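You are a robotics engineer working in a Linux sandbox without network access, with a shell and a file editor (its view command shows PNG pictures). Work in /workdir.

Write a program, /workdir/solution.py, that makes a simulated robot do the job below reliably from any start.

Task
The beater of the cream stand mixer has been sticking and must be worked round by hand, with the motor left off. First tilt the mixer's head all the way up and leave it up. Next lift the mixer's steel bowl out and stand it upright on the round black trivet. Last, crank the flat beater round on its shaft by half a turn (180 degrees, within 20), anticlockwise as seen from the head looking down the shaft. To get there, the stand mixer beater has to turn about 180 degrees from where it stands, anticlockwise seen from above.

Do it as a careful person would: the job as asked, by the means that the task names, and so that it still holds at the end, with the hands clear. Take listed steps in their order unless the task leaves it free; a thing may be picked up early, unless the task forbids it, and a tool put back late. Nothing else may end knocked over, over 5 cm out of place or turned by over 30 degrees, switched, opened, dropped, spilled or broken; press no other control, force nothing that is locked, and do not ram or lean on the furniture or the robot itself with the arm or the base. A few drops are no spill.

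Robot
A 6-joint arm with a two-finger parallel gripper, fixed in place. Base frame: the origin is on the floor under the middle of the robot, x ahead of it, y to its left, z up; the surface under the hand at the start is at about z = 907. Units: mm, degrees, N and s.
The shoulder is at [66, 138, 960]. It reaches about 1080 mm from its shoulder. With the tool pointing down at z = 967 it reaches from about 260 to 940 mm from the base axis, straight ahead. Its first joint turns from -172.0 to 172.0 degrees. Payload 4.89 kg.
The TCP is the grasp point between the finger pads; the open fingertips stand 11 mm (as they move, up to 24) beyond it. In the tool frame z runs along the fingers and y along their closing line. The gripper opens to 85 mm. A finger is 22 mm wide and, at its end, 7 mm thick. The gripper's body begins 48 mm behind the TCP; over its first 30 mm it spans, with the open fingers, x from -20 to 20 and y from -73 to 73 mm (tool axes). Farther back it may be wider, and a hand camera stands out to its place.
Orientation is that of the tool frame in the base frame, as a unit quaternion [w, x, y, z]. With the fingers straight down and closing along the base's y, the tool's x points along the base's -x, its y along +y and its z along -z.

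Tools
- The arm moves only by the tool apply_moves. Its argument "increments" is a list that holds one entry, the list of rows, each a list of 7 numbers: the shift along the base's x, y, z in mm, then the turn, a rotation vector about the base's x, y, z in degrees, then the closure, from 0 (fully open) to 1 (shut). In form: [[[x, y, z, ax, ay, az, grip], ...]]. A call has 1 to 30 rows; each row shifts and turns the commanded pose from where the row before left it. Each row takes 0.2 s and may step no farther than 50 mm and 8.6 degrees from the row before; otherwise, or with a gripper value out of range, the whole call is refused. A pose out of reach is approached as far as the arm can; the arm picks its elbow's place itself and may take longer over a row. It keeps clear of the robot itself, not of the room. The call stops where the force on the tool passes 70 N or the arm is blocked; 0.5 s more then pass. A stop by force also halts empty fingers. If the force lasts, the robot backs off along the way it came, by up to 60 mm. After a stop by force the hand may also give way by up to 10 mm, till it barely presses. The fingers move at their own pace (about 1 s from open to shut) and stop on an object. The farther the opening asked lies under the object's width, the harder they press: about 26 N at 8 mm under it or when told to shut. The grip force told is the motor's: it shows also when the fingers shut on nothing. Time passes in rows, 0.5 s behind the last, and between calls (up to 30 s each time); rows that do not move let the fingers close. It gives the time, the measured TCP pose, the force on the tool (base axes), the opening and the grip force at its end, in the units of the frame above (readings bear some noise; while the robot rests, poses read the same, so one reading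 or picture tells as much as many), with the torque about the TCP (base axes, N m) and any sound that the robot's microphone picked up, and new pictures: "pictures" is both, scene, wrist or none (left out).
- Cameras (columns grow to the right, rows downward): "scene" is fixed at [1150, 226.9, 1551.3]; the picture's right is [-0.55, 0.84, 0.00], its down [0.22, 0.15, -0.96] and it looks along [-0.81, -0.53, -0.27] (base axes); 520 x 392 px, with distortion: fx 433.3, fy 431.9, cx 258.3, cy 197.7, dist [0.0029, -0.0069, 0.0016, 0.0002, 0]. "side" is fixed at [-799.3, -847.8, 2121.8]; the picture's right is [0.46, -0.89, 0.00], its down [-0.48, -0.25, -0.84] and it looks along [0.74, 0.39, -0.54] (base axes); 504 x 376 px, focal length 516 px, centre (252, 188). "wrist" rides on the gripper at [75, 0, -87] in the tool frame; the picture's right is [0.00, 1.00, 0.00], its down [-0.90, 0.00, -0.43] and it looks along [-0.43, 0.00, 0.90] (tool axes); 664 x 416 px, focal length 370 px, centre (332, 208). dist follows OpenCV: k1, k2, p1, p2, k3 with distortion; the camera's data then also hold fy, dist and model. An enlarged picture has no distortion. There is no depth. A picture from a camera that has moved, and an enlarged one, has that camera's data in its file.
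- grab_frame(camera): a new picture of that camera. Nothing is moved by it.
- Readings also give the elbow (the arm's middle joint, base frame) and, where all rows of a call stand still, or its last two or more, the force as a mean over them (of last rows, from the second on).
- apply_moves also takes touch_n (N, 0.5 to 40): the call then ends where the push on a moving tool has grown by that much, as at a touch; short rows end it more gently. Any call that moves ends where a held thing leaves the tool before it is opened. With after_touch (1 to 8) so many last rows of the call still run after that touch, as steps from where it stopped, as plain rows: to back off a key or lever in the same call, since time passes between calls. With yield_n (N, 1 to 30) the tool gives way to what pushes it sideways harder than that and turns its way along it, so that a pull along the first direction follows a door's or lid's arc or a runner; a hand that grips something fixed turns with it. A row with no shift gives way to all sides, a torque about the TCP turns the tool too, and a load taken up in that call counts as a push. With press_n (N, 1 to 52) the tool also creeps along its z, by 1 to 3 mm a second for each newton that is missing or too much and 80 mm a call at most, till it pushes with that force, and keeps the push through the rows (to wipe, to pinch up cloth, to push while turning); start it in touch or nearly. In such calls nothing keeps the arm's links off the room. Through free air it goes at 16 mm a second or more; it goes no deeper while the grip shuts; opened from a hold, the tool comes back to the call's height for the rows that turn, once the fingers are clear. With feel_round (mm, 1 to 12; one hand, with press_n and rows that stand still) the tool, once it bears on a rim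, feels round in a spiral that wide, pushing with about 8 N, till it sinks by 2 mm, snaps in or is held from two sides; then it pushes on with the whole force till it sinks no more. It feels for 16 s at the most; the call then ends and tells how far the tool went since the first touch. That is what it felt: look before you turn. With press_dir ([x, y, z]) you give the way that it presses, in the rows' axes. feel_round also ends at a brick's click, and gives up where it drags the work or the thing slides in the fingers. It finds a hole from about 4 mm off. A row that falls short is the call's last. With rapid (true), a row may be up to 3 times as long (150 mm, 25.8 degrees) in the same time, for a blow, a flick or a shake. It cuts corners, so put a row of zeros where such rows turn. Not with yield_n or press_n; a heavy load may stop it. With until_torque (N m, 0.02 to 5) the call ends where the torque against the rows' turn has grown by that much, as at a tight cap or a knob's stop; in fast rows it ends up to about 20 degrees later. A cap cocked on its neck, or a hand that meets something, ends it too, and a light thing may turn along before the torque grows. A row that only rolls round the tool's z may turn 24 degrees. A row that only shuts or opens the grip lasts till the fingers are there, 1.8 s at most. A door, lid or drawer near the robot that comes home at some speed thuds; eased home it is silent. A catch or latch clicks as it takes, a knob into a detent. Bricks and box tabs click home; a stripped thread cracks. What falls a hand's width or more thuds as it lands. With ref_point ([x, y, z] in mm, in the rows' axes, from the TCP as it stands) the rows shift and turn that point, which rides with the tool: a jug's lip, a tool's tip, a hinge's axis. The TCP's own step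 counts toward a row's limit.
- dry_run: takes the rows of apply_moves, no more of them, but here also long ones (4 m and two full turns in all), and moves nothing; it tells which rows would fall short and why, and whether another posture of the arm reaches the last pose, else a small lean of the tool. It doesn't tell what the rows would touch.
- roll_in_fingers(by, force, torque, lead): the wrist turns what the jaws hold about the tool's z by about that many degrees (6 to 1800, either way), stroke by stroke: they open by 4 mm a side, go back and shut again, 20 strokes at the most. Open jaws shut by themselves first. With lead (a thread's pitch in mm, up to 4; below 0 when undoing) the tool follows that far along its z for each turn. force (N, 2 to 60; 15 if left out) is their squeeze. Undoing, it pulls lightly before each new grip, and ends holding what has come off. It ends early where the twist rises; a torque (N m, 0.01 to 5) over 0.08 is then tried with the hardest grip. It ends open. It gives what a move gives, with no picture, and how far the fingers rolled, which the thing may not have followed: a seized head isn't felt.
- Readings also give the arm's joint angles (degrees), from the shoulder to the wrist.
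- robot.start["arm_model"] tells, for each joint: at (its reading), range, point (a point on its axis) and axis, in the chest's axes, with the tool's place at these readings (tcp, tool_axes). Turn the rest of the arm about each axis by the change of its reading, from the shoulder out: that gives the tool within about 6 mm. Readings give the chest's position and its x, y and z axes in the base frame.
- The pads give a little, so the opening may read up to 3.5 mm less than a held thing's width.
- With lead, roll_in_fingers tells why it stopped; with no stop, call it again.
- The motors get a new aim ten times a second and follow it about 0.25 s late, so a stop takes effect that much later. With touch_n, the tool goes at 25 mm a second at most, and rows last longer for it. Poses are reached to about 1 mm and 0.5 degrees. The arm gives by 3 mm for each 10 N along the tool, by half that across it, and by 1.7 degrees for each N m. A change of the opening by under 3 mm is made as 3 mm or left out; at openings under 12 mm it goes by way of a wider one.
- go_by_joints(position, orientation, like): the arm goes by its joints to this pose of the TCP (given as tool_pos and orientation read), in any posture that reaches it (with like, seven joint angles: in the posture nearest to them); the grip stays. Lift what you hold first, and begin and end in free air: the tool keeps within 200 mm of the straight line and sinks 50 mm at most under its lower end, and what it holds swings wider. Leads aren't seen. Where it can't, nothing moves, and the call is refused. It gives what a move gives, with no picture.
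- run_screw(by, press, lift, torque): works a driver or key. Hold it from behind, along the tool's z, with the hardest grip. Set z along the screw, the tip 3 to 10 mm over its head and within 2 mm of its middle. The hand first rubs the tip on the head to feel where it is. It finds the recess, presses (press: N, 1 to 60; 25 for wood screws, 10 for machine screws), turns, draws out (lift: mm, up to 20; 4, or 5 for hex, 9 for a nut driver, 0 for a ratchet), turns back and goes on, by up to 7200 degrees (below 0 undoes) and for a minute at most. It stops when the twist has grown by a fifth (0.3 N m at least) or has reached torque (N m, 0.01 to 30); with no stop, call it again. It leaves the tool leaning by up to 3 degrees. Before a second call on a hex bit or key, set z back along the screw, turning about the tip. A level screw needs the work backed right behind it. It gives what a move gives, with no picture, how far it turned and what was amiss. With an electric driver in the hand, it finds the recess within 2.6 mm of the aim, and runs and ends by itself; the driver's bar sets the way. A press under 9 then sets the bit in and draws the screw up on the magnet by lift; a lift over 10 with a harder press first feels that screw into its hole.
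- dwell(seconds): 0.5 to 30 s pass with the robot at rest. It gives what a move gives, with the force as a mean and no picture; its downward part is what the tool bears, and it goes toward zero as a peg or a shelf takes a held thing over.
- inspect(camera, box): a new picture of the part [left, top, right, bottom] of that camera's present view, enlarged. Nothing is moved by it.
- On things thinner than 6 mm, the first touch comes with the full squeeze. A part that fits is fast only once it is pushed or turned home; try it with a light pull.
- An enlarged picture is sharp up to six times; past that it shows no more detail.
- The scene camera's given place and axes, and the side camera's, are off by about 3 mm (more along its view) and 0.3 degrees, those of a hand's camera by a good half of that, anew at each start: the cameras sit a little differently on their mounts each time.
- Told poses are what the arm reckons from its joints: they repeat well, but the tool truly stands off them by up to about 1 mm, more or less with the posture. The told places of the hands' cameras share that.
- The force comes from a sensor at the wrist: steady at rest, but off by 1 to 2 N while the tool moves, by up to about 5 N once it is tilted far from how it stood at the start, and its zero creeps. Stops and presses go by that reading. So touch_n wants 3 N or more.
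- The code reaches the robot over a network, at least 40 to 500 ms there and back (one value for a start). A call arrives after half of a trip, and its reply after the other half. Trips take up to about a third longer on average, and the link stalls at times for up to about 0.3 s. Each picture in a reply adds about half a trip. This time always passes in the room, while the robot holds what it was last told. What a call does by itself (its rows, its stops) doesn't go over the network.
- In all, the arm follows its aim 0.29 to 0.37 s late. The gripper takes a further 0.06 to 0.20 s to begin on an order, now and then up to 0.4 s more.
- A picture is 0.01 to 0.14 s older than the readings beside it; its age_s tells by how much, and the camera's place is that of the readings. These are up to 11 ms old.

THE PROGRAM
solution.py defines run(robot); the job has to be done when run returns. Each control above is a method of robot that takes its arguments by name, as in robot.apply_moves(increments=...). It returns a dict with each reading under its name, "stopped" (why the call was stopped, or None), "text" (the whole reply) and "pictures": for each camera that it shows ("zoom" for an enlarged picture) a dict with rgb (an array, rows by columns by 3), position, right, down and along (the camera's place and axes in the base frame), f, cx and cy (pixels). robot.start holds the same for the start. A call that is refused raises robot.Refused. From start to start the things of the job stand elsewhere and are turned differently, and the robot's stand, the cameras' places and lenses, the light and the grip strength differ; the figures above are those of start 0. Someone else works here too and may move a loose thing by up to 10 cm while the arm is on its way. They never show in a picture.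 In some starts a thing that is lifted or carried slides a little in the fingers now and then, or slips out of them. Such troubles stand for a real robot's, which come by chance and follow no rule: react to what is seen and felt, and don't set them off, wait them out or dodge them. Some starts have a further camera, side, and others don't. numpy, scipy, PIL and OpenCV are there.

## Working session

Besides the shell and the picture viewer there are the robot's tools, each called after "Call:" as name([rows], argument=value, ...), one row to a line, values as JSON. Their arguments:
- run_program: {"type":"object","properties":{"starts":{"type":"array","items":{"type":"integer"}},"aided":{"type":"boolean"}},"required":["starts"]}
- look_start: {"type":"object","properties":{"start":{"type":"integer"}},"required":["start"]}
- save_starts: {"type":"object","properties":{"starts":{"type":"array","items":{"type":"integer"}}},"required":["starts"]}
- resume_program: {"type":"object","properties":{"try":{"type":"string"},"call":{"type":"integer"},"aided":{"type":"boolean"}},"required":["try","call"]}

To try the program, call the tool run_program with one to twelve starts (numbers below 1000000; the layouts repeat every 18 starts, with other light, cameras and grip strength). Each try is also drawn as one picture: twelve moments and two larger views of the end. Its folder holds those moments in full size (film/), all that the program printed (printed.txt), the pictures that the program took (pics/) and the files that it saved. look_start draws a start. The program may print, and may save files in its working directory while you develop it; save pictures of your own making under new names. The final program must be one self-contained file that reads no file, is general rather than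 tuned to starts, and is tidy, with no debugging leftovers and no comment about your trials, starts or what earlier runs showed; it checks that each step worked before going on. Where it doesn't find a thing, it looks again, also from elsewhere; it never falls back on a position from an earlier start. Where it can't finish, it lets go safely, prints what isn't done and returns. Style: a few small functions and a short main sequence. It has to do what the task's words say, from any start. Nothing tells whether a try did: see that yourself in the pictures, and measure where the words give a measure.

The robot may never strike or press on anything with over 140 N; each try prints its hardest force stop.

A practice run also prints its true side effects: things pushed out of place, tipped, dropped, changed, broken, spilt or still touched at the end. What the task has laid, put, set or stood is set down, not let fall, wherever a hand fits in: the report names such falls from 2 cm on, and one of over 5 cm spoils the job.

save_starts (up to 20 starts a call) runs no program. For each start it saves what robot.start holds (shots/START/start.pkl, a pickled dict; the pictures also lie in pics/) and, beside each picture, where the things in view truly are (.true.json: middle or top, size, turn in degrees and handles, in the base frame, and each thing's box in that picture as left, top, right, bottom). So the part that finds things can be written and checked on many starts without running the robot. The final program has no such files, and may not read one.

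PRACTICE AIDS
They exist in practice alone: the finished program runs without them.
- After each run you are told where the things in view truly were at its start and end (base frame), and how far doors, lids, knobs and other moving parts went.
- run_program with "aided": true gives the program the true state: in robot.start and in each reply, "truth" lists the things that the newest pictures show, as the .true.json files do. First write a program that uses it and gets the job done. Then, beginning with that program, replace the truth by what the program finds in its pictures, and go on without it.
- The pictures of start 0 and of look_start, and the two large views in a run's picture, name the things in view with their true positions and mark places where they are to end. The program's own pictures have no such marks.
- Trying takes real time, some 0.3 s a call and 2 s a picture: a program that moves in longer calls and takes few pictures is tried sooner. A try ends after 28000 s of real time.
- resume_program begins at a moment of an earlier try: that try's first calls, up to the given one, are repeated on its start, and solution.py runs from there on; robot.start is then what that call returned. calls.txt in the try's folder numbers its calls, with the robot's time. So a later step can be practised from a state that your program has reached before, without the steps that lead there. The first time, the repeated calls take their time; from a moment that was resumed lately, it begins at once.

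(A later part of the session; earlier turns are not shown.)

View /workdir/m_scene_0.png

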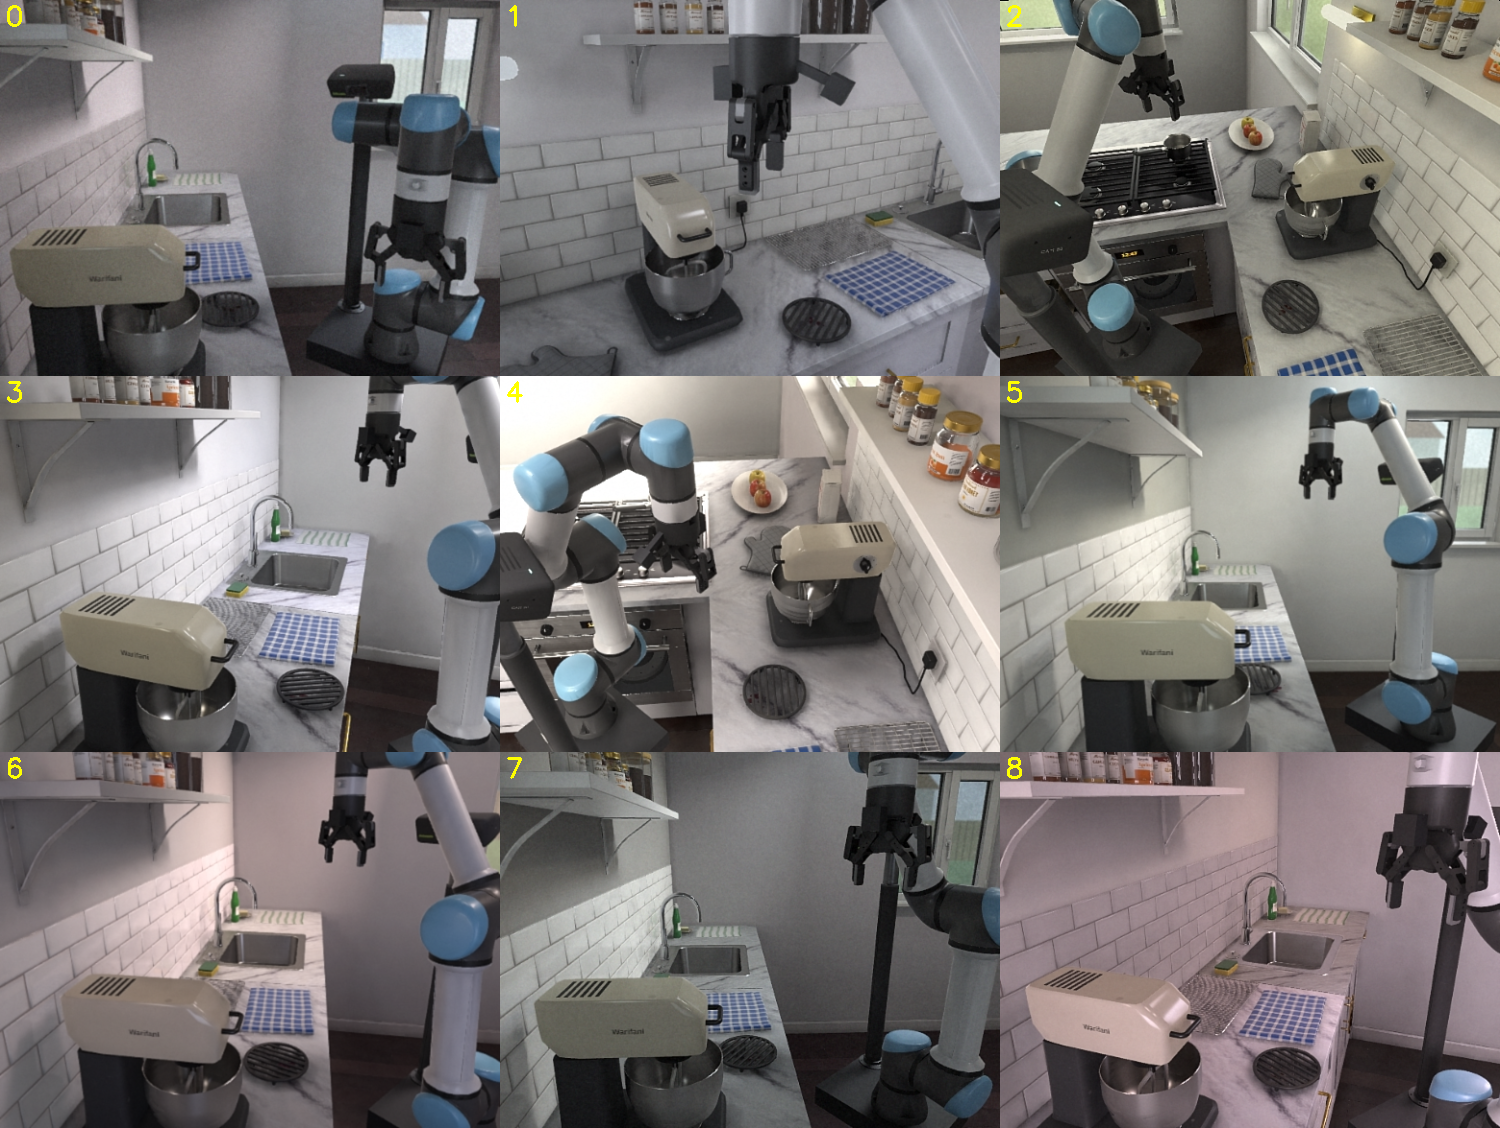

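View /workdir/m_side_0.png

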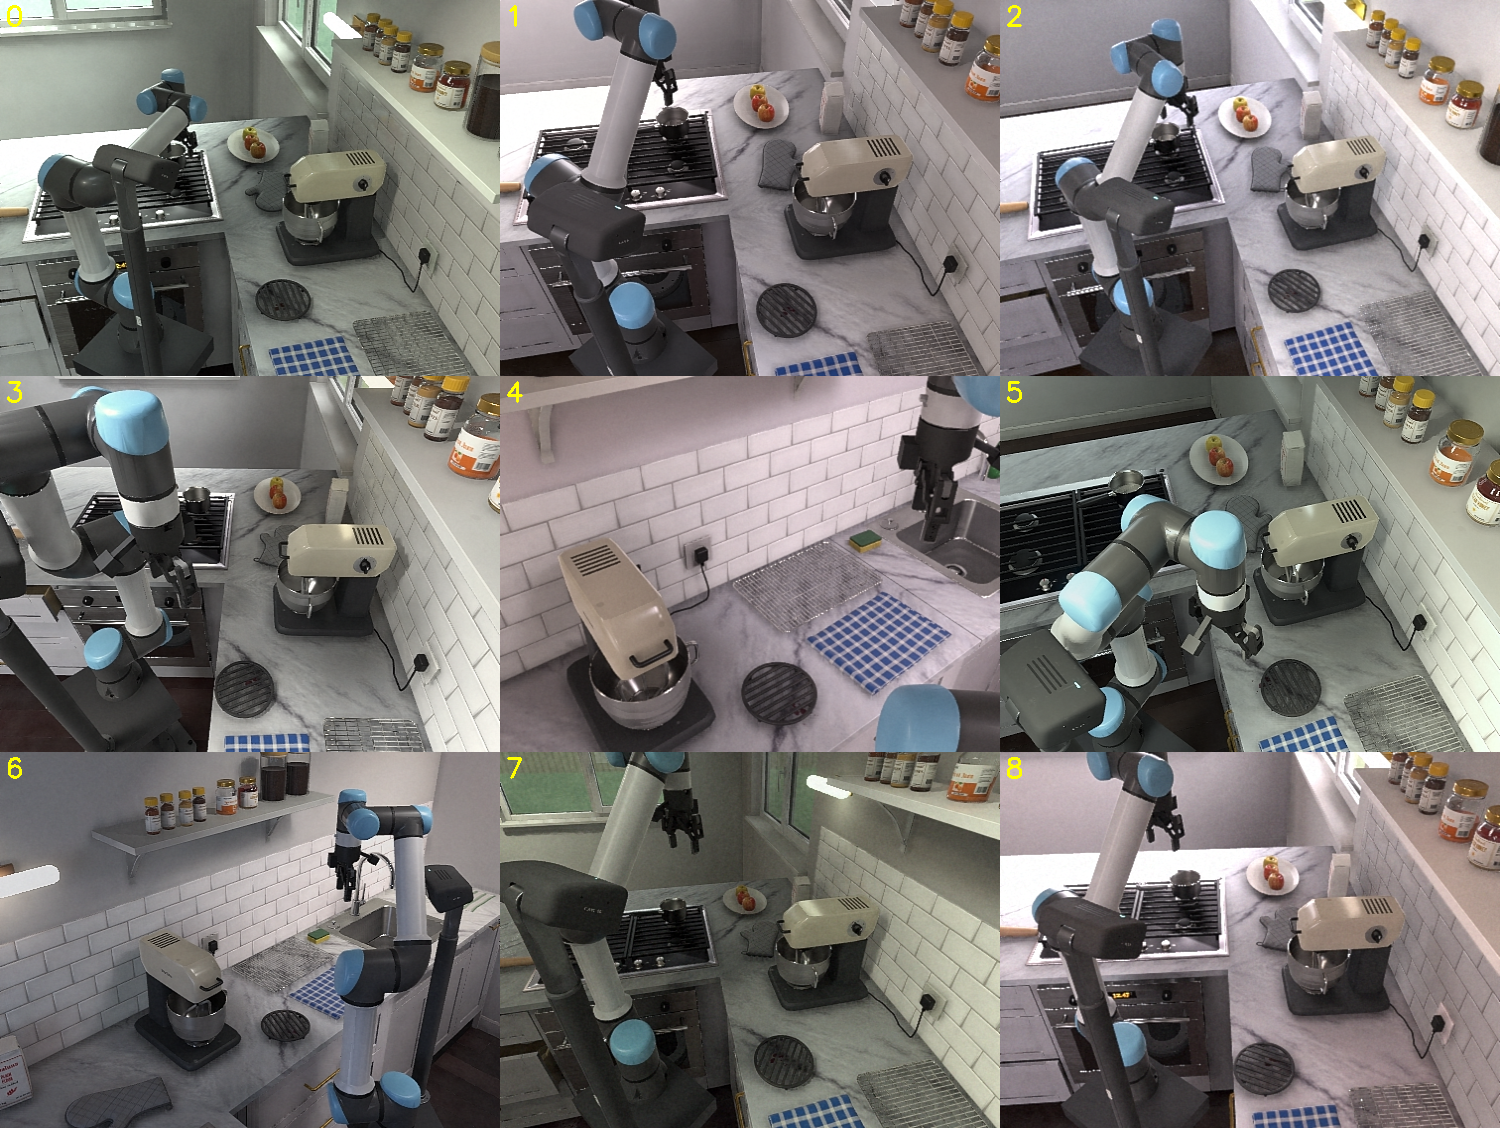

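View /workdir/m_wrist_0.png

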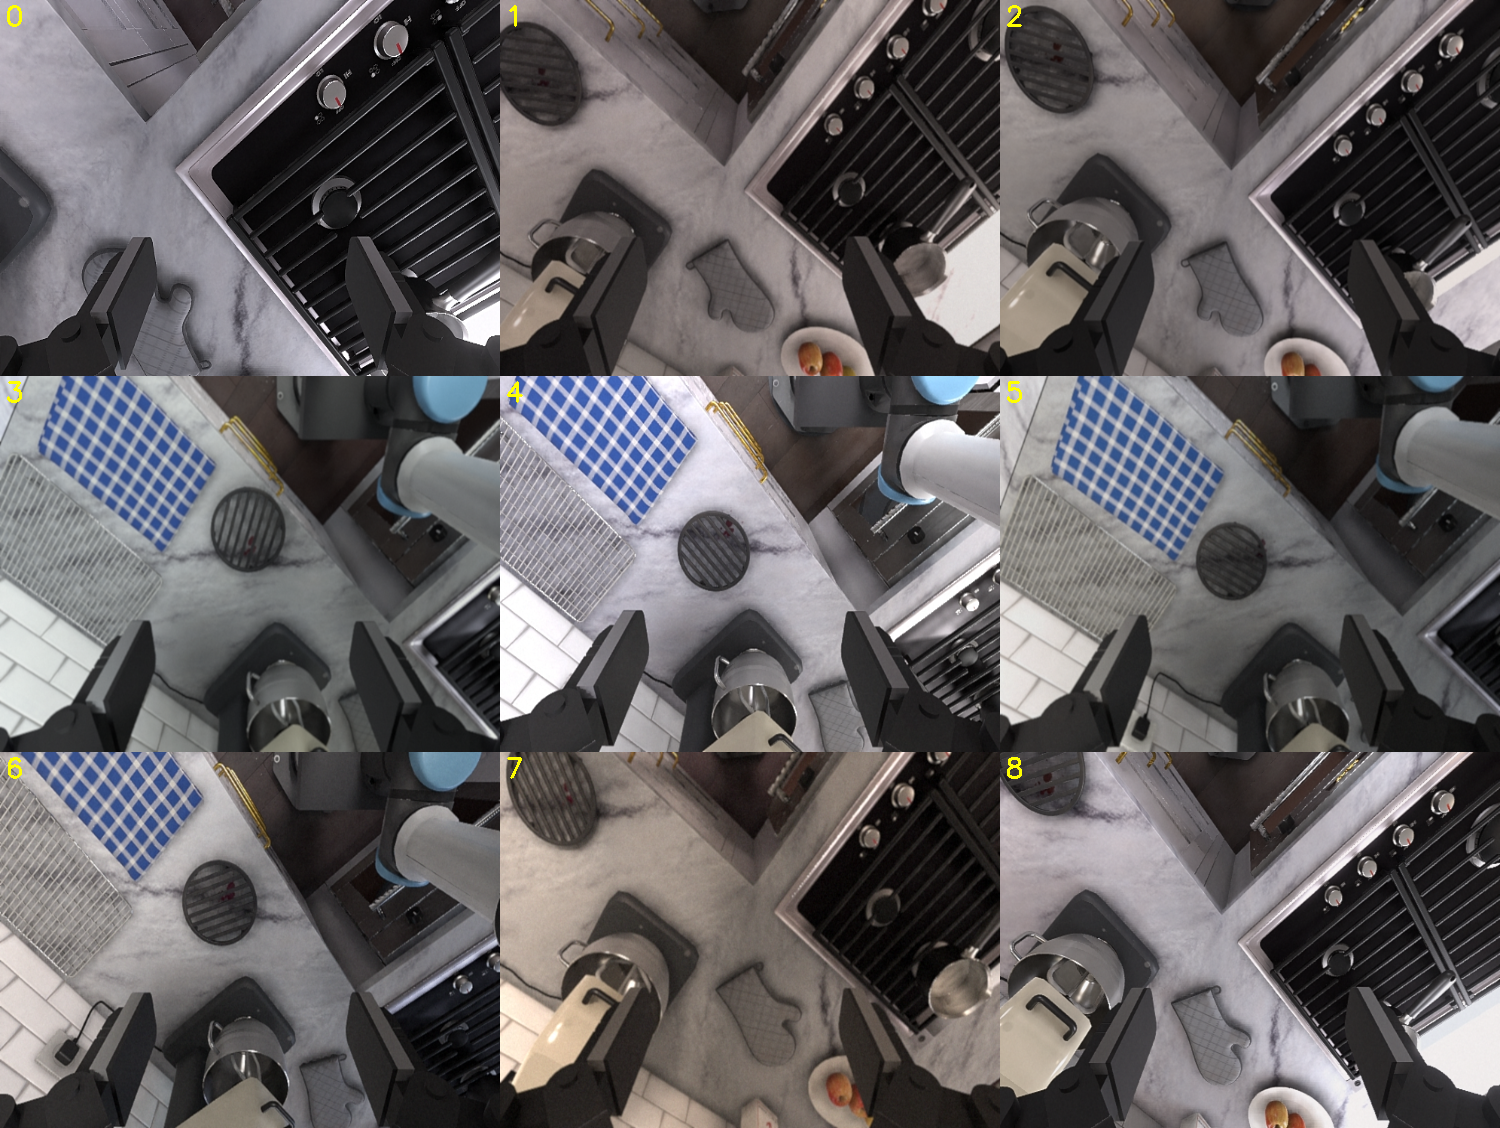

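```bash
mkdir -p /workdir/dev; cd /workdir/dev; cat > kin.py <<'E'
import numpy as np, pickle
from scipy.spatial.transform import Rotation as Rot
S=pickle.load(open('/workdir/shots/0/start.pkl','rb'))
AM=S['arm_model']; CH=np.array(S['chest position'])
IDX=[0,1,3,4,5,6]
RNG=np.array(AM['range'])[IDX]
def fk(q6):
    R=np.eye(3); t=np.zeros(3); pts=[]; axs=[]
    for q,i in zip(q6,IDX):
        a=np.array(AM['axis'][i]); a=a/np.linalg.norm(a); p=np.array(AM['point'][i])
        pts.append(R@p+t+CH); axs.append(R@a)
        Ri=Rot.from_rotvec(a*np.radians(q-AM['at'][i])).as_matrix()
        t=R@(p-Ri@p)+t; R=R@Ri
    return R@np.array(AM['tcp'])+t+CH, R@np.array(AM['tool_axes']).T, np.array(pts), np.array(axs)
def ik(p,R,q0):
    q=np.array(q0,float)
    for it in range(100):
        P,M,pts,axs=fk(q)
        e=np.r_[p-P,200*Rot.from_matrix(R@M.T).as_rotvec()]
        if np.linalg.norm(e)<0.05: return q
        J=np.vstack([np.cross(axs,P-pts).T,200*axs.T])
        d=np.degrees(np.linalg.solve(J.T@J+25*np.eye(6),J.T@e))
        q+=d*min(1,15/np.abs(d).max())
    return None
def allik(p,R):
    out=[]; rs=np.random.RandomState(0)
    for k in range(40):
        q=ik(p,R,rs.uniform(RNG[:,0],RNG[:,1]))
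        if q is None: continue
        q=(q-RNG.mean(1)+180)%360-180+RNG.mean(1)
        if not any(np.abs(q-o).max()<3 for o in out): out.append(q)
    return [q for q in out if np.all(q>=RNG[:,0]-0.1) and np.all(q<=RNG[:,1]+.1)]
def frame(z,x):
    z=np.array(z,float); z/=np.linalg.norm(z); x=np.array(x,float); x=x-z*(x@z); x/=np.linalg.norm(x)
    return np.c_[x,np.cross(z,x),z]
if __name__=='__main__':
    import json
    np.set_printoptions(precision=0,suppress=True,linewidth=200)
    for s in [0,5,7,14,16]:
        d={x['name']:x for x in json.load(open(f'/workdir/shots/{s}/pics/000_scene.true.json'))['things']}
        pv=np.array(d['stand mixer head']['pivot']); h=np.array(d['stand mixer head']['handles'][0])
        f=h-pv; f[2]=0; f/=np.linalg.norm(f); up=np.array([0,0,1.]); l=np.cross(up,f)
        M=np.c_[f,l,up]
        def show(n,p,R):
            print(s,n,p)
            for q in allik(p,R):
                print('     ',q,[ (M.T@(x-pv)+[0,0,231]) for x in fk(q)[2][2:]])
        show('handle',h,frame(-f,l))
        c,sn=np.cos(np.radians(50)),np.sin(np.radians(50))
        f2=c*f+sn*up; u2=-sn*f+c*up
        show('handle up',pv+302*f2+56*u2,frame(-f2,l))
        show('beater',pv+205*f2-150*u2,frame(u2,f2))
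E
python3 kin.py
```

```text
0 handle [ 563. -280. 1194.]
      [ -36.   -6.  109.   13. -106.   90.] [array([877., 226., 476.]), array([509., 122., 387.]), array([544.,  -0., 387.]), array([444.,  -0., 287.])]
      [-36.   9. 127. 227. 106. -90.] [array([768., 195., 472.]), array([509., 122., 187.]), array([544.,  -0., 187.]), array([444.,  -0., 287.])]
0 handle up [ 656. -398. 1405.]
      [-42.  16.  50. 106.  96. -83.] [array([716., 195., 461.]), array([362., 138., 620.]), array([383.,  12., 620.]), array([243.,  -0., 607.])]
      [165. -63.  49. 132. -68. -61.] [array([525.,   3., 247.]), array([449., -53., 628.]), array([374.,  49., 628.]), array([243.,  -0., 607.])]
0 beater [ 597. -323. 1199.]
      [-40.  11. 121.  82. -99.  -8.] [array([758., 198., 471.]), array([470., 138., 212.]), array([496.,  13., 212.]), array([355.,   0., 200.])]
5 handle [ 657. -123. 1206.]
      [ -15.    0.  101.   12. -114.   90.] [array([843., 272., 466.]), array([491., 116., 387.]), array([543.,   0., 387.]), array([443.,  -0., 287.])]
      [-15.  14. 119. 223. 114. -90.] [array([754., 232., 454.]), array([491., 116., 187.]), array([543.,  -0., 187.]), array([443.,  -0., 287.])]
5 handle up [ 773. -217. 1417.]
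      [-24.  23.  38. 100.  99. -79.] [array([682., 230., 431.]), array([350., 142., 621.]), array([382.,  20., 621.]), array([243.,  -0., 607.])]
5 beater [ 699. -157. 1211.]
      [ -20.   14.  114.   80. -104.  -12.] [array([747., 240., 453.]), array([454., 142., 211.]), array([495.,  21., 211.]), array([355.,   0., 200.])]
      [-20.  42.  96. 270. 104. 168.] [array([574., 182., 356.]), array([329.,  99.,  61.]), array([369., -21.,  61.]), array([355.,   0., 200.])]
7 handle [ 572. -153. 1199.]
      [ -25.  -12.  113.   11. -104.   90.] [array([884., 218., 463.]), array([512., 123., 387.]), array([543.,   0., 387.]), array([443.,  -0., 287.])]
      [-25.   3. 133. 227. 104. -90.] [array([772., 189., 472.]), array([511., 123., 187.]), array([543.,  -0., 187.]), array([443.,  -0., 287.])]
7 handle up [ 688. -247. 1410.]
      [-31.  10.  57. 107.  95. -84.] [array([723., 185., 466.]), array([366., 136., 620.]), array([383.,  10., 620.]), array([243.,  -0., 607.])]
7 beater [ 614. -187. 1204.]
      [-29.   5. 127.  82. -98.  -7.] [array([762., 189., 471.]), array([473., 137., 212.]), array([496.,  12., 212.]), array([355.,   0., 200.])]
14 handle [ 555. -268. 1206.]
      [ -37.   -9.  110.   11. -102.   90.] [array([894., 203., 461.]), array([517., 124., 387.]), array([543.,  -0., 387.]), array([443.,  -0., 287.])]
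      [-37.   6. 129. 225. 102. -90.] [array([789., 181., 464.]), array([517., 124., 187.]), array([543.,  -0., 187.]), array([443.,  -0., 287.])]
14 handle up [ 654. -381. 1417.]
      [-42.  15.  49. 104.  94. -85.] [array([720., 177., 451.]), array([368., 135., 620.]), array([383.,   9., 620.]), array([243.,  -0., 607.])]
      [166. -61.  49. 133. -69. -62.] [array([518.,  -9., 244.]), array([447., -58., 627.]), array([375.,  47., 627.]), array([243.,  -0., 607.])]
14 beater [ 591. -309. 1211.]
      [-40.   7. 122.  80. -97.  -6.] [array([775., 181., 462.]), array([477., 135., 212.]), array([496.,  10., 212.]), array([355.,   0., 200.])]
16 handle [ 634. -259. 1201.]
      [ -31.    1.  101.   12. -104.   90.] [array([885., 214., 471.]), array([513., 123., 387.]), array([543.,   0., 387.]), array([443.,  -0., 287.])]
      [-31.  14. 119. 224. 104. -90.] [array([789., 191., 457.]), array([513., 123., 187.]), array([543.,  -0., 187.]), array([443.,  -0., 287.])]
16 handle up [ 740. -365. 1412.]
      [-37.  27.  33. 100.  95. -83.] [array([700., 187., 424.]), array([364., 137., 620.]), array([383.,  11., 620.]), array([243.,  -0., 607.])]
      [168. -58.  32. 119. -69. -63.] [array([586.,  31., 272.]), array([445., -61., 626.]), array([375.,  45., 626.]), array([243.,  -0., 607.])]
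16 beater [ 673. -298. 1206.]
      [-34.  16. 112.  79. -98.  -7.] [array([776., 194., 454.]), array([472., 137., 212.]), array([496.,  12., 212.]), array([355.,   0., 200.])]
      [-34.  44.  94. 269.  98. 173.] [array([602., 161., 352.]), array([345., 113.,  60.]), array([368., -12.,  60.]), array([355.,   0., 200.])]
```

```bash
cd /workdir/dev; cat > base.py <<'E'
import numpy as np, cv2, pickle, json
from scipy.spatial.transform import Rotation as Rot
np.set_printoptions(precision=1,suppress=True,linewidth=200)
UP=np.array([0,0,1.])
def unit(v):
    v=np.asarray(v,float); return v/np.linalg.norm(v)
def frame(z,x):
    z=unit(z); x=unit(np.asarray(x,float)-z*(np.asarray(x,float)@z)); return np.c_[x,np.cross(z,x),z]
def rot(axis,deg): return Rot.from_rotvec(unit(axis)*np.radians(deg)).as_matrix()
class Arm:
    def __init__(s,robot):
        s.r=robot; s.last=robot.start; s.grip=0.0; s.n=0
        s.am=robot.start.get('arm_model')
    @property
    def p(s): return np.array(s.last['tool_pos'],float)
    @property
    def R(s):
        w,x,y,z=s.last['orientation']; return Rot.from_quat([x,y,z,w]).as_matrix()
    def log(s,tag=''):
        l=s.last
        print(tag,'t',l['time_s'],'p',l['tool_pos'],'F',l['wrist_force'],'T',l['ft_torque'],'w',l['gripper_width'],l['finger_force'],'q',l['joint angles'],'stop',l['stopped'])
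    def rows(s,rows,**kw):
        for i in range(0,len(rows),30):
            s.last=s.r.apply_moves(increments=[[list(map(float,r)) for r in rows[i:i+30]]],**kw)
            if s.last['stopped']: break
        return s.last
    def path(s,poses,step=40,turn=7,hold=0,**kw):
        p,R=s.p,s.R; rows=[]
        for p1,R1 in poses:
            rv=np.degrees(Rot.from_matrix(R1@R.T).as_rotvec()); d=p1-p
            n=max(1,int(np.ceil(max(np.linalg.norm(d)/step,np.linalg.norm(rv)/turn))))
            rows+=[[*(d/n),*(rv/n),s.grip]]*n; p,R=p1,R1
        rows+=[[0]*6+[s.grip]]*hold
        return s.rows(rows,**kw)
    def move(s,p,R=None,**kw): return s.path([(np.asarray(p,float),s.R if R is None else R)],**kw)
    def close(s,g):
        s.grip=g; return s.rows([[0]*6+[g]])
    def look_pose(s,cam,target,up=UP):
        C=frame(np.asarray(target)-cam,up)   # x = picture up
        R=C@rot([0,1,0],25.5)
        return cam-R@np.array([75,0,-87.]),R
    def snap(s,name,box=None,cam='wrist'):
        r=s.r.grab_frame(camera=cam) if box is None else s.r.inspect(camera=cam,box=[int(b) for b in box])
        pic=list(r['pictures'].values())[0] if box is None and cam not in r['pictures'] else r['pictures'][cam if box is None else 'zoom']
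        pickle.dump(dict(pic=pic,truth=r.get('truth'),p=s.p,R=s.R),open(f'{name}.pkl','wb'))
        cv2.imwrite(f'{name}.png',pic['rgb'][:,:,::-1])
        return pic
def truth_frame(t):
    if isinstance(t,dict): t=t['things']
    d={x['name']:x for x in t}
    pv=np.array(d['stand mixer head']['pivot']); h=np.array(d['stand mixer head']['handles'][0])
    f=h-pv; f[2]=0; f=unit(f)
    return d,pv,np.c_[f,np.cross(UP,f),UP]
E
cat > e1.py <<'E'
def run(robot):
    a=Arm(robot)
    d,pv,M=truth_frame(robot.start['truth'])
    W=lambda *v: pv+M@np.array(v,float)
    a.move([a.p[0],a.p[1],1450]); a.log()
    for n,(cam,tg) in enumerate([((520,60,380),(260,60,-60)),((600,0,200),(250,0,-60)),((520,200,100),(205,0,-100)),((250,330,150),(205,50,-120))]):
        p,R=a.look_pose(W(*cam),W(*tg))
        a.move(p,R); a.log(f'view{n}'); print(p,a.last['text'])
        a.snap(f'v{n}')
        z=a.snap(f'v{n}z',[172,60,492,300]); print({k:(v if k!='rgb' else v.shape) for k,v in z.items()})
E
cat base.py e1.py > ../solution.py
```

```text
(no output)
```

Call:
run_program(starts=[0], aided=true)

```text
start 0: the program ran to its end; ended at 14 s after 13 calls; force stops 0; side effects: mixer head was not taken as far as it goes; picture: runs/002_start0/film.png
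truly, at the start (base frame, mm): stand mixer head middle [673.0, -419.0, 1191.0], turned to -0.0 degrees (shut 0.0, open 50.0); mixer bowl middle [609.0, -367.0, 1021.0], turned -142.0 degrees; trivet top [311.0, -395.0, 924.0], turned -140.0 degrees; stand mixer beater middle [623.0, -356.0, 1033.0], turned to 0.0 degrees (shut 0.0, open 180.0); front right hob knob middle [504.0, 228.0, 920.0], turned to 0.0 degrees (shut 0.0, open 180.0); back right hob knob middle [448.0, 299.0, 920.0], turned to 0.0 degrees (shut 0.0, open 180.0); back left hob knob middle [393.0, 370.0, 920.0], turned to 0.0 degrees (shut 0.0, open 180.0); hob grate middle [716.0, 339.0, 927.0], turned -52.0 degrees; oven temperature dial middle [377.0, 123.0, 813.0], turned to 0.0 degrees (shut 0.0, open 260.0)
truly, at the end (base frame, mm): stand mixer head middle [673.0, -419.0, 1191.0], turned to -0.0 degrees (shut 0.0, open 50.0); mixer bowl middle [609.0, -367.0, 1021.0], turned -142.0 degrees; trivet top [311.0, -395.0, 924.0], turned -140.0 degrees; stand mixer beater middle [623.0, -356.0, 1033.0], turned to 0.0 degrees (shut 0.0, open 180.0); trivet middle [311.0, -395.0, 915.0], turned -140.0 degrees
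truly, parts that move: stand mixer head turns from 0 (shut) to 50 (open) degrees: -0 at the start, -0 to -0 on the way, -0 at the end; stand mixer beater turns from 0 (shut) to 180 (open) degrees: 0 at the start, 0 to 0 on the way, 0 at the end; front right hob knob turns from 0 (shut) to 180 (open) degrees: 0 at the start, 0 to 0 on the way, 0 at the end; back right hob knob turns from 0 (shut) to 180 (open) degrees: 0 at the start, 0 to 0 on the way, 0 at the end; back left hob knob turns from 0 (shut) to 180 (open) degrees: 0 at the start, 0 to 0 on the way, 0 at the end; oven temperature dial turns from 0 (shut) to 260 (open) degrees: 0 at the start, 0 to 0 on the way, 0 at the end
, -0.13, 0.33]
gripper_width: 85.1
finger_force: 0.0
joint angles: [-13.7, -28.5, 0.0, 139.0, 186.6, 127.4, -171.6]
elbow: [-135.0, 55.0, 1334.1]
joints allow a turn about the tool's z of: [340.0, 0.0]
chest position: [-0.1, 0.2, 959.9]
chest axes: [[1.0, 0.0, 0.0], [0.0, 1.0, 0.0], [0.0, 0.0, 1.0]]
{'position': array([ 378.5,  -45.3, 1337.7]), 'right': array([-0.8, -0.6,  0. ]), 'down': array([-0.4,  0.5, -0.8]), 'along': array([ 0.5, -0.6, -0.6]), 'f': 641.7, 'cx': 332.0, 'cy': 256.5, 'age_s': 0.027, 'rgb': (416, 664, 3)}
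view2 t 11.3 p [412.0, -123.7, 1234.1] F [-2.7, 0.8, -1.3] T [-0.17, -0.18, 0.26] w 85.1 0.1 q [-28.1, -35.4, 0.0, 144.3, 187.8, 108.7, -175.5] stop None
[ 349.6 -260.2 1159. ] time_s: 11.3
tool_pos: [412.0, -123.7, 1234.1]
orientation: [0.251, 0.702, -0.312, 0.589]
wrist_force: [-2.7, 0.8, -1.3]
ft_torque: [-0.17, -0.18, 0.26]
gripper_width: 85.1
finger_force: 0.1
joint angles: [-28.1, -35.4, 0.0, 144.3, 187.8, 108.7, -175.5]
elbow: [-154.1, 122.1, 1305.9]
out of reach, approached as far as the arm can: row 1 (row 1: joint 6 at its end (1 is at the shoulder); short by 12.0 mm and 2.0 degrees)
joints allow a turn about the tool's z of: [350.0, 0.0]
chest position: [-0.0, 0.2, 959.9]
chest axes: [[1.0, 0.0, 0.0], [0.0, 1.0, 0.0], [0.0, 0.0, 1.0]]
{'position': array([ 362.5,  -71.9, 1323.6]), 'right': array([-0.7, -0.7, -0. ]), 'down': array([-0.4,  0.4, -0.8]), 'along': array([ 0.6, -0.6, -0.6]), 'f': 641.7, 'cx': 332.0, 'cy': 256.5, 'age_s': 0.049, 'rgb': (416, 664, 3)}
view3 t 13.1 p [412.2, -126.6, 1233.1] F [-3.0, 1.1, -1.2] T [-0.17, -0.19, 0.25] w 85.1 0.0 q [-29.9, -36.0, 0.0, 144.7, 187.8, 106.3, -175.5] stop None
[ 388.  -496.2 1189.7] time_s: 13.1
tool_pos: [412.2, -126.6, 1233.1]
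orientation: [0.245, 0.703, -0.311, 0.591]
wrist_force: [-3.0, 1.1, -1.2]
ft_torque: [-0.17, -0.19, 0.25]
gripper_width: 85.1
finger_force: 0.0
joint angles: [-29.9, -36.0, 0.0, 144.7, 187.8, 106.3, -175.5]
elbow: [-152.9, 130.9, 1304.1]
out of reach, approached as far as the arm can: row 1 (row 1: joint 6 at its end (1 is at the shoulder); short by 31.0 mm and 6.0 degrees)
joints allow a turn about the tool's z of: [350.0, 0.0]
chest position: [-0.0, 0.2, 959.9]
chest axes: [[1.0, 0.0, 0.0], [0.0, 1.0, 0.0], [0.0, 0.0, 1.0]]
{'position': array([ 361.6,  -75.5, 1322.5]), 'right': array([-0.7, -0.7, -0. ]), 'down': array([-0.4,  0.4, -0.8]), 'along': array([ 0.6, -0.6, -0.6]), 'f': 641.7, 'cx': 332.0, 'cy': 256.5, 'age_s': 0.038, 'rgb': (416, 664, 3)}
```

```bash
cd /workdir; ls runs/002_start0 runs/002_start0/*/; cat runs/002_start0/calls.txt; head -40 runs/002_start0/printed.txt
```

```text
runs/002_start0:
calls.txt
film
film.png
pics
printed.txt
solution.py
v0.pkl
v0.png
v0z.pkl
v0z.png
v1.pkl
v1.png
v1z.pkl
v1z.png
v2.pkl
v2.png
v2z.pkl
v2z.png
v3.pkl
v3.png
v3z.pkl
v3z.png

runs/002_start0/film/:
00_0s.png
01_0s.png
02_7s.png
03_7s.png
04_7s.png
05_7s.png
06_12s.png
07_12s.png
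08_12s.png
09_12s.png
10_14s.png
11_14s.png

runs/002_start0/pics/:
000_scene.json
000_scene.png
000_side.json
000_side.png
000_wrist.json
000_wrist.png
004_wrist.json
004_wrist.png
005_zoom.json
005_zoom.png
007_wrist.json
007_wrist.png
008_zoom.json
008_zoom.png
010_wrist.json
010_wrist.png
011_zoom.json
011_zoom.png
014_wrist.json
014_wrist.png
015_zoom.json
015_zoom.png
1 2.0 s apply_moves
2 6.8 s apply_moves
3 7.1 s grab_frame
4 7.5 s inspect
5 9.4 s apply_moves
6 9.7 s grab_frame
7 10.1 s inspect
8 11.3 s apply_moves
9 11.5 s grab_frame
10 11.9 s inspect
11 13.1 s apply_moves
12 13.3 s grab_frame
13 13.8 s inspect
 t 2.0 p [510.8, 114.9, 1450.4] F [0.0, 0.2, 0.2] T [-0.03, 0.02, 0.0] w 85.1 0.0 q [-2.4, 17.2, 0.0, 16.6, 34.2, 90.0, -2.5] stop None
view0 t 6.8 p [399.8, -169.2, 1406.1] F [-1.7, 0.9, -0.4] T [-0.11, -0.15, 0.12] w 85.1 0.1 q [-41.5, -35.9, 0.0, 103.0, 123.2, 98.5, -174.1] stop None
[ 399.6 -169.8 1407.2] time_s: 6.8
tool_pos: [399.8, -169.2, 1406.1]
orientation: [0.205, 0.792, -0.386, 0.426]
wrist_force: [-1.7, 0.9, -0.4]
ft_torque: [-0.11, -0.15, 0.12]
gripper_width: 85.1
finger_force: 0.1
joint angles: [-41.5, -35.9, 0.0, 103.0, 123.2, 98.5, -174.1]
elbow: [-122.1, 170.1, 1304.2]
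joints allow a turn about the tool's z of: [350.0, 0.0]
chest position: [-0.0, 0.2, 959.9]
chest axes: [[1.0, 0.0, 0.0], [0.0, 1.0, 0.0], [0.0, 0.0, 1.0]]
{'position': array([ 380.2, -144.8, 1515.9]), 'right': array([-0.8, -0.6, -0. ]), 'down': array([-0.5,  0.7, -0.5]), 'along': array([ 0.3, -0.4, -0.9]), 'f': 641.7, 'cx': 332.0, 'cy': 256.5, 'age_s': 0.042, 'rgb': (416, 664, 3)}
view1 t 9.4 p [421.6, -101.2, 1247.5] F [-3.5, 1.1, -0.5] T [-0.11, -0.13, 0.33] w 85.1 0.0 q [-13.7, -28.5, 0.0, 139.0, 186.6, 127.4, -171.6] stop None
[ 422.3 -101.6 1247.6] time_s: 9.4
tool_pos: [421.6, -101.2, 1247.5]
orientation: [0.279, 0.694, -0.337, 0.572]
wrist_force: [-3.5, 1.1, -0.5]
ft_torque: [-0.11, -0.13, 0.33]
gripper_width: 85.1
finger_force: 0.0
joint angles: [-13.7, -28.5, 0.0, 139.0, 186.6, 127.4, -171.6]
elbow: [-135.0, 55.0, 1334.1]
joints allow a turn about the tool's z of: [340.0, 0.0]
chest position: [-0.1, 0.2, 959.9]
chest axes: [[1.0, 0.0, 0.0], [0.0, 1.0, 0.0], [0.0, 0.0, 1.0]]
{'position': array([ 378.5,  -45.3, 1337.7]), 'right': array([-0.8, -0.6,  0. ]), 'down': array([-0.4,  0.5, -0.8]), 'along': array([ 0.5, -0.6, -0.6]), 'f': 641.7, 'cx': 332.0, 'cy': 256.5, 'age_s': 0.027, 'rgb': (416, 664, 3)}
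view2 t 11.3 p [412.0, -123.7, 1234.1] F [-2.7, 0.8, -1.3] T [-0.17, -0.18, 0.26] w 85.1 0.1 q [-28.1, -35.4, 0.0, 144.3, 187.8, 108.7, -175.5] stop None
[ 349.6 -260.2 1159. ] time_s: 11.3
tool_pos: [412.0, -123.7, 1234.1]
orientation: [0.251, 0.702, -0.312, 0.589]
wrist_force: [-2.7, 0.8, -1.3]
ft_torque: [-0.17, -0.18, 0.26]
gripper_width: 85.1
finger_force: 0.1
joint angles: [-28.1, -35.4, 0.0, 144.3, 187.8, 108.7, -175.5]
elbow: [-154.1, 122.1, 1305.9]
out of reach, approached as far as the arm can: row 1 (row 1: joint 6 at its end (1 is at the shoulder); short by 12.0 mm and 2.0 degrees)
```

View /workdir/runs/002_start0/film.png

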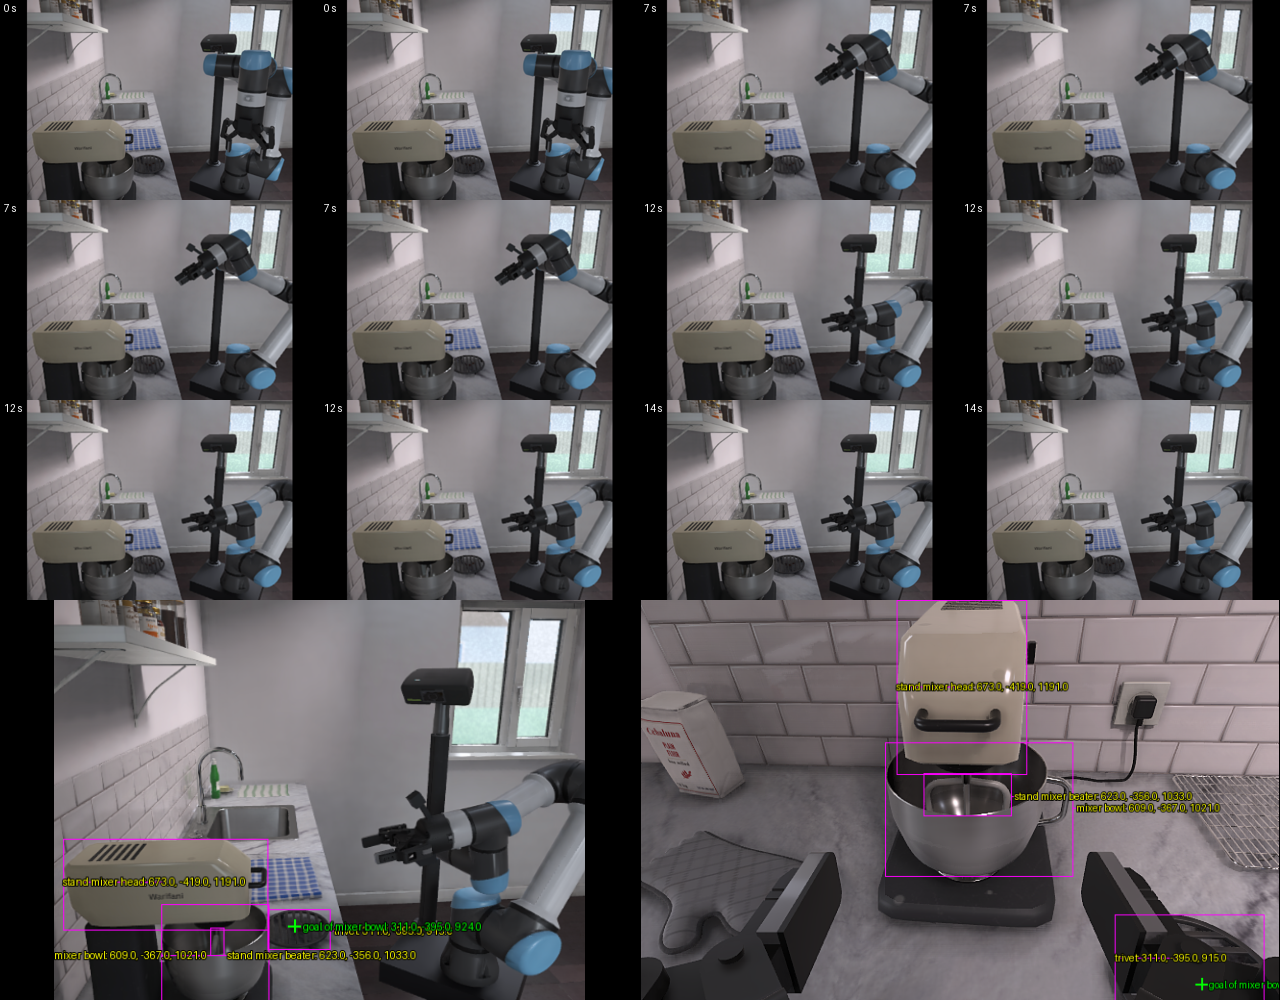

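```bash
cd /workdir/runs/002_start0; python3 -c "
import cv2,numpy as np
r=lambda n:cv2.imread(n+'.png')
cv2.imwrite('/workdir/t.png',np.vstack([np.hstack([r('v0'),r('v0z')]),np.hstack([r('v1'),r('v1z')])]))"
```

```text
(no output)
```

View /workdir/t.png

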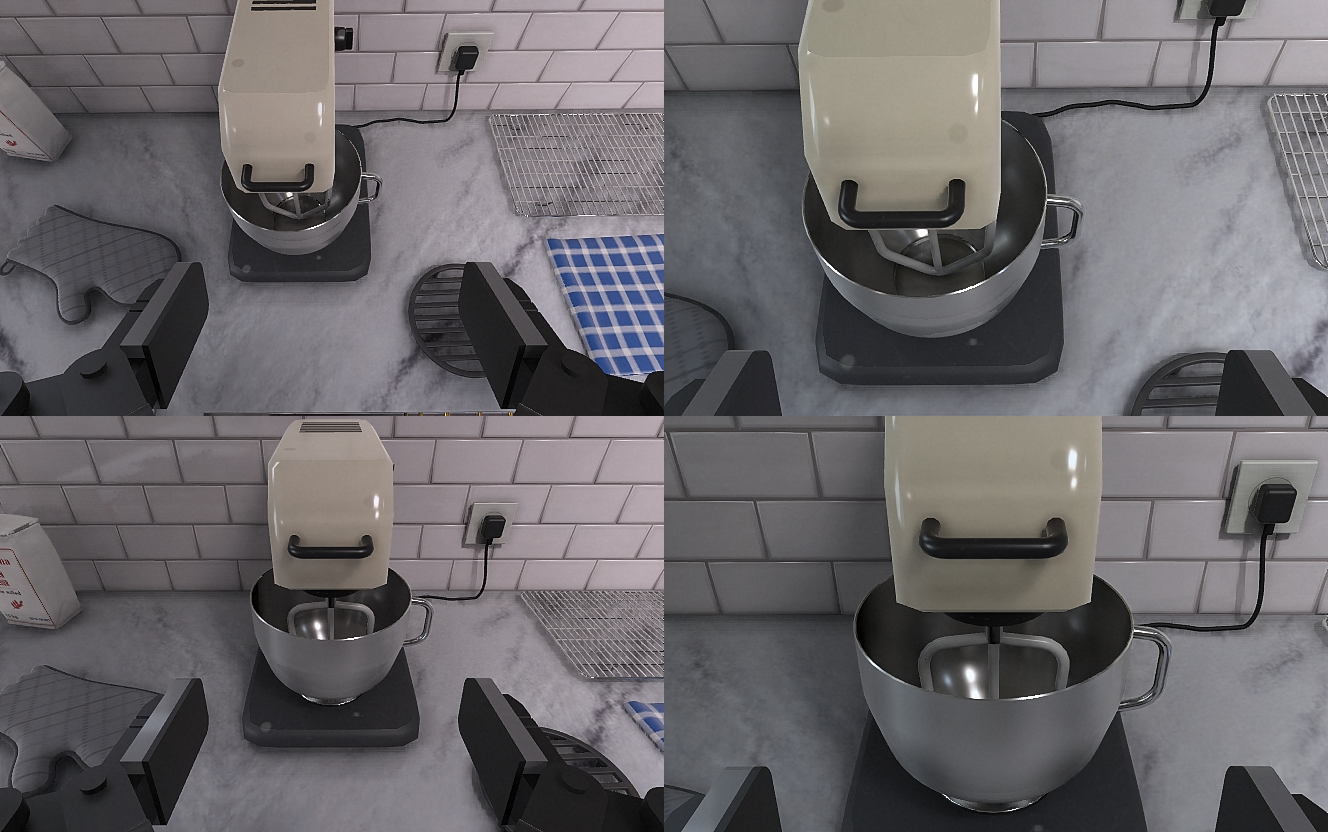

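```bash
cd /workdir/dev; cat >> base.py <<'E'
AM={'at': [-2.44, -4.95, 0.0, 81.96, 77.14, 89.99, -2.48], 'range': [[-170.0, 170.0], [-95.0, 112.0], [0.0, 0.0], [2.0, 164.0], [-66.0, 273.0], [-170.0, 170.0], [-175.0, 175.0]], 'point': [[60.0, 0.0, 0.0], [65.9, 137.9, 0.0], [65.9, 137.9, 0.0], [23.6, 8.6, 423.4], [405.2, -7.7, 511.6], [410.6, 119.2, 511.6], [510.8, 114.9, 411.8]], 'axis': [[0.0, 0.0, 1.0], [0.0426, 0.9991, 0.0], [0.0, 0.0, 0.0], [0.0426, 0.9991, 0.0], [-0.0426, -0.9991, 0.0], [-0.9991, 0.0426, -0.0024], [0.0024, 0.0001, -1.0]], 'tcp': [511.1, 114.9, 269.8], 'tool_axes': [[-1.0, -0.0008, -0.0024], [-0.0008, 1.0, 0.0001], [0.0024, 0.0001, -1.0]]}
CH=np.array([0,0,960.]); IDX=[0,1,3,4,5,6]; RNG=np.array(AM['range'])[IDX]
def fk(q6):
    R=np.eye(3); t=np.zeros(3); pts=[]; axs=[]
    for q,i in zip(q6,IDX):
        a=unit(AM['axis'][i]); p=np.array(AM['point'][i])
        pts.append(R@p+t+CH); axs.append(R@a)
        Ri=Rot.from_rotvec(a*np.radians(q-AM['at'][i])).as_matrix()
        t=R@(p-Ri@p)+t; R=R@Ri
    return R@np.array(AM['tcp'])+t+CH, R@np.array(AM['tool_axes']).T, np.array(pts), np.array(axs)
def ik(p,R,q0):
    q=np.array(q0,float)
    for it in range(200):
        P,M,pts,axs=fk(q)
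        e=np.r_[p-P,200*Rot.from_matrix(R@M.T).as_rotvec()]
        if np.linalg.norm(e)<0.05: return q
        J=np.vstack([np.cross(axs,P-pts).T,200*axs.T])
        d=np.degrees(np.linalg.solve(J.T@J+25*np.eye(6),J.T@e))
        q+=d*min(1,10/np.abs(d).max())
def quat(R):
    x,y,z,w=Rot.from_matrix(R).as_quat(); return [float(w),float(x),float(y),float(z)]
def goj(a,p,R,like=None):
    kw={} if like is None else dict(like=[float(v) for v in np.insert(like,2,0)])
    a.last=a.r.go_by_joints(position=[float(v) for v in p],orientation=quat(R),**kw)
E
cat > e2.py <<'E'
def run(robot):
    a=Arm(robot)
    d,pv,M=truth_frame(robot.start['truth'])
    f,l=M[:,0],M[:,1]
    W=lambda *v: pv+M@np.array(v,float)
    a.move([a.p[0],a.p[1],1350]); a.log()
    # above the handle
    p,R=a.look_pose(W(330,0,330),W(270,0,56),up=f)
    a.move(p,R); a.log('top'); a.snap('top'); a.snap('topz',[232,128,432,288])
    R0=frame(-f,l)
    a.move(W(430,0,200),rot(l,-30)@R0); a.log('pre'); 
    a.move(W(400,0,56),R0); a.log('pre'); a.snap('pre')
    a.grip=0.4
    a.move(W(312,0,56),R0,step=20,touch_n=8); a.log('at'); a.snap('at')
    a.close(1.0); a.log('closed'); a.snap('closed'); a.snap('closed_scene',[120,220,280,340],cam='scene')
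    p0,R0=a.p,a.R
    for ang in list(range(4,52,4))+[50,51,52,53]:
        Q=rot(l,-ang)
        a.move(pv+Q@(p0-pv),Q@R0,step=12); a.log(f'ang{ang}'); print('   local F',(Q@M).T@a.last['wrist_force'], (Q@M).T@(a.p-pv), [x for x in a.last['text'].split('\n') if 'sound' in x or 'hear' in x])
    print(a.last['text'])
    a.snap('up_scene',cam='scene')
    a.close(0.4); a.log('open')
    a.move(a.p-a.R[:,2]*80); a.log('back'); a.snap('back')
    a.grip=0
    p,R=a.look_pose(W(520,0,150),W(200,0,60),up=l)
    a.move(W(400,0,300),R); a.move(p,R); a.log('front'); a.snap('front'); a.snap('frontz',[172,88,492,328]); print(a.last.get('truth'))
    a.snap('end_scene',[0,100,300,392],cam='scene'); a.snap('end_side',[250,100,420,270],cam='side')
E
cat base.py e2.py > ../solution.py
```

```text
(no output)
```

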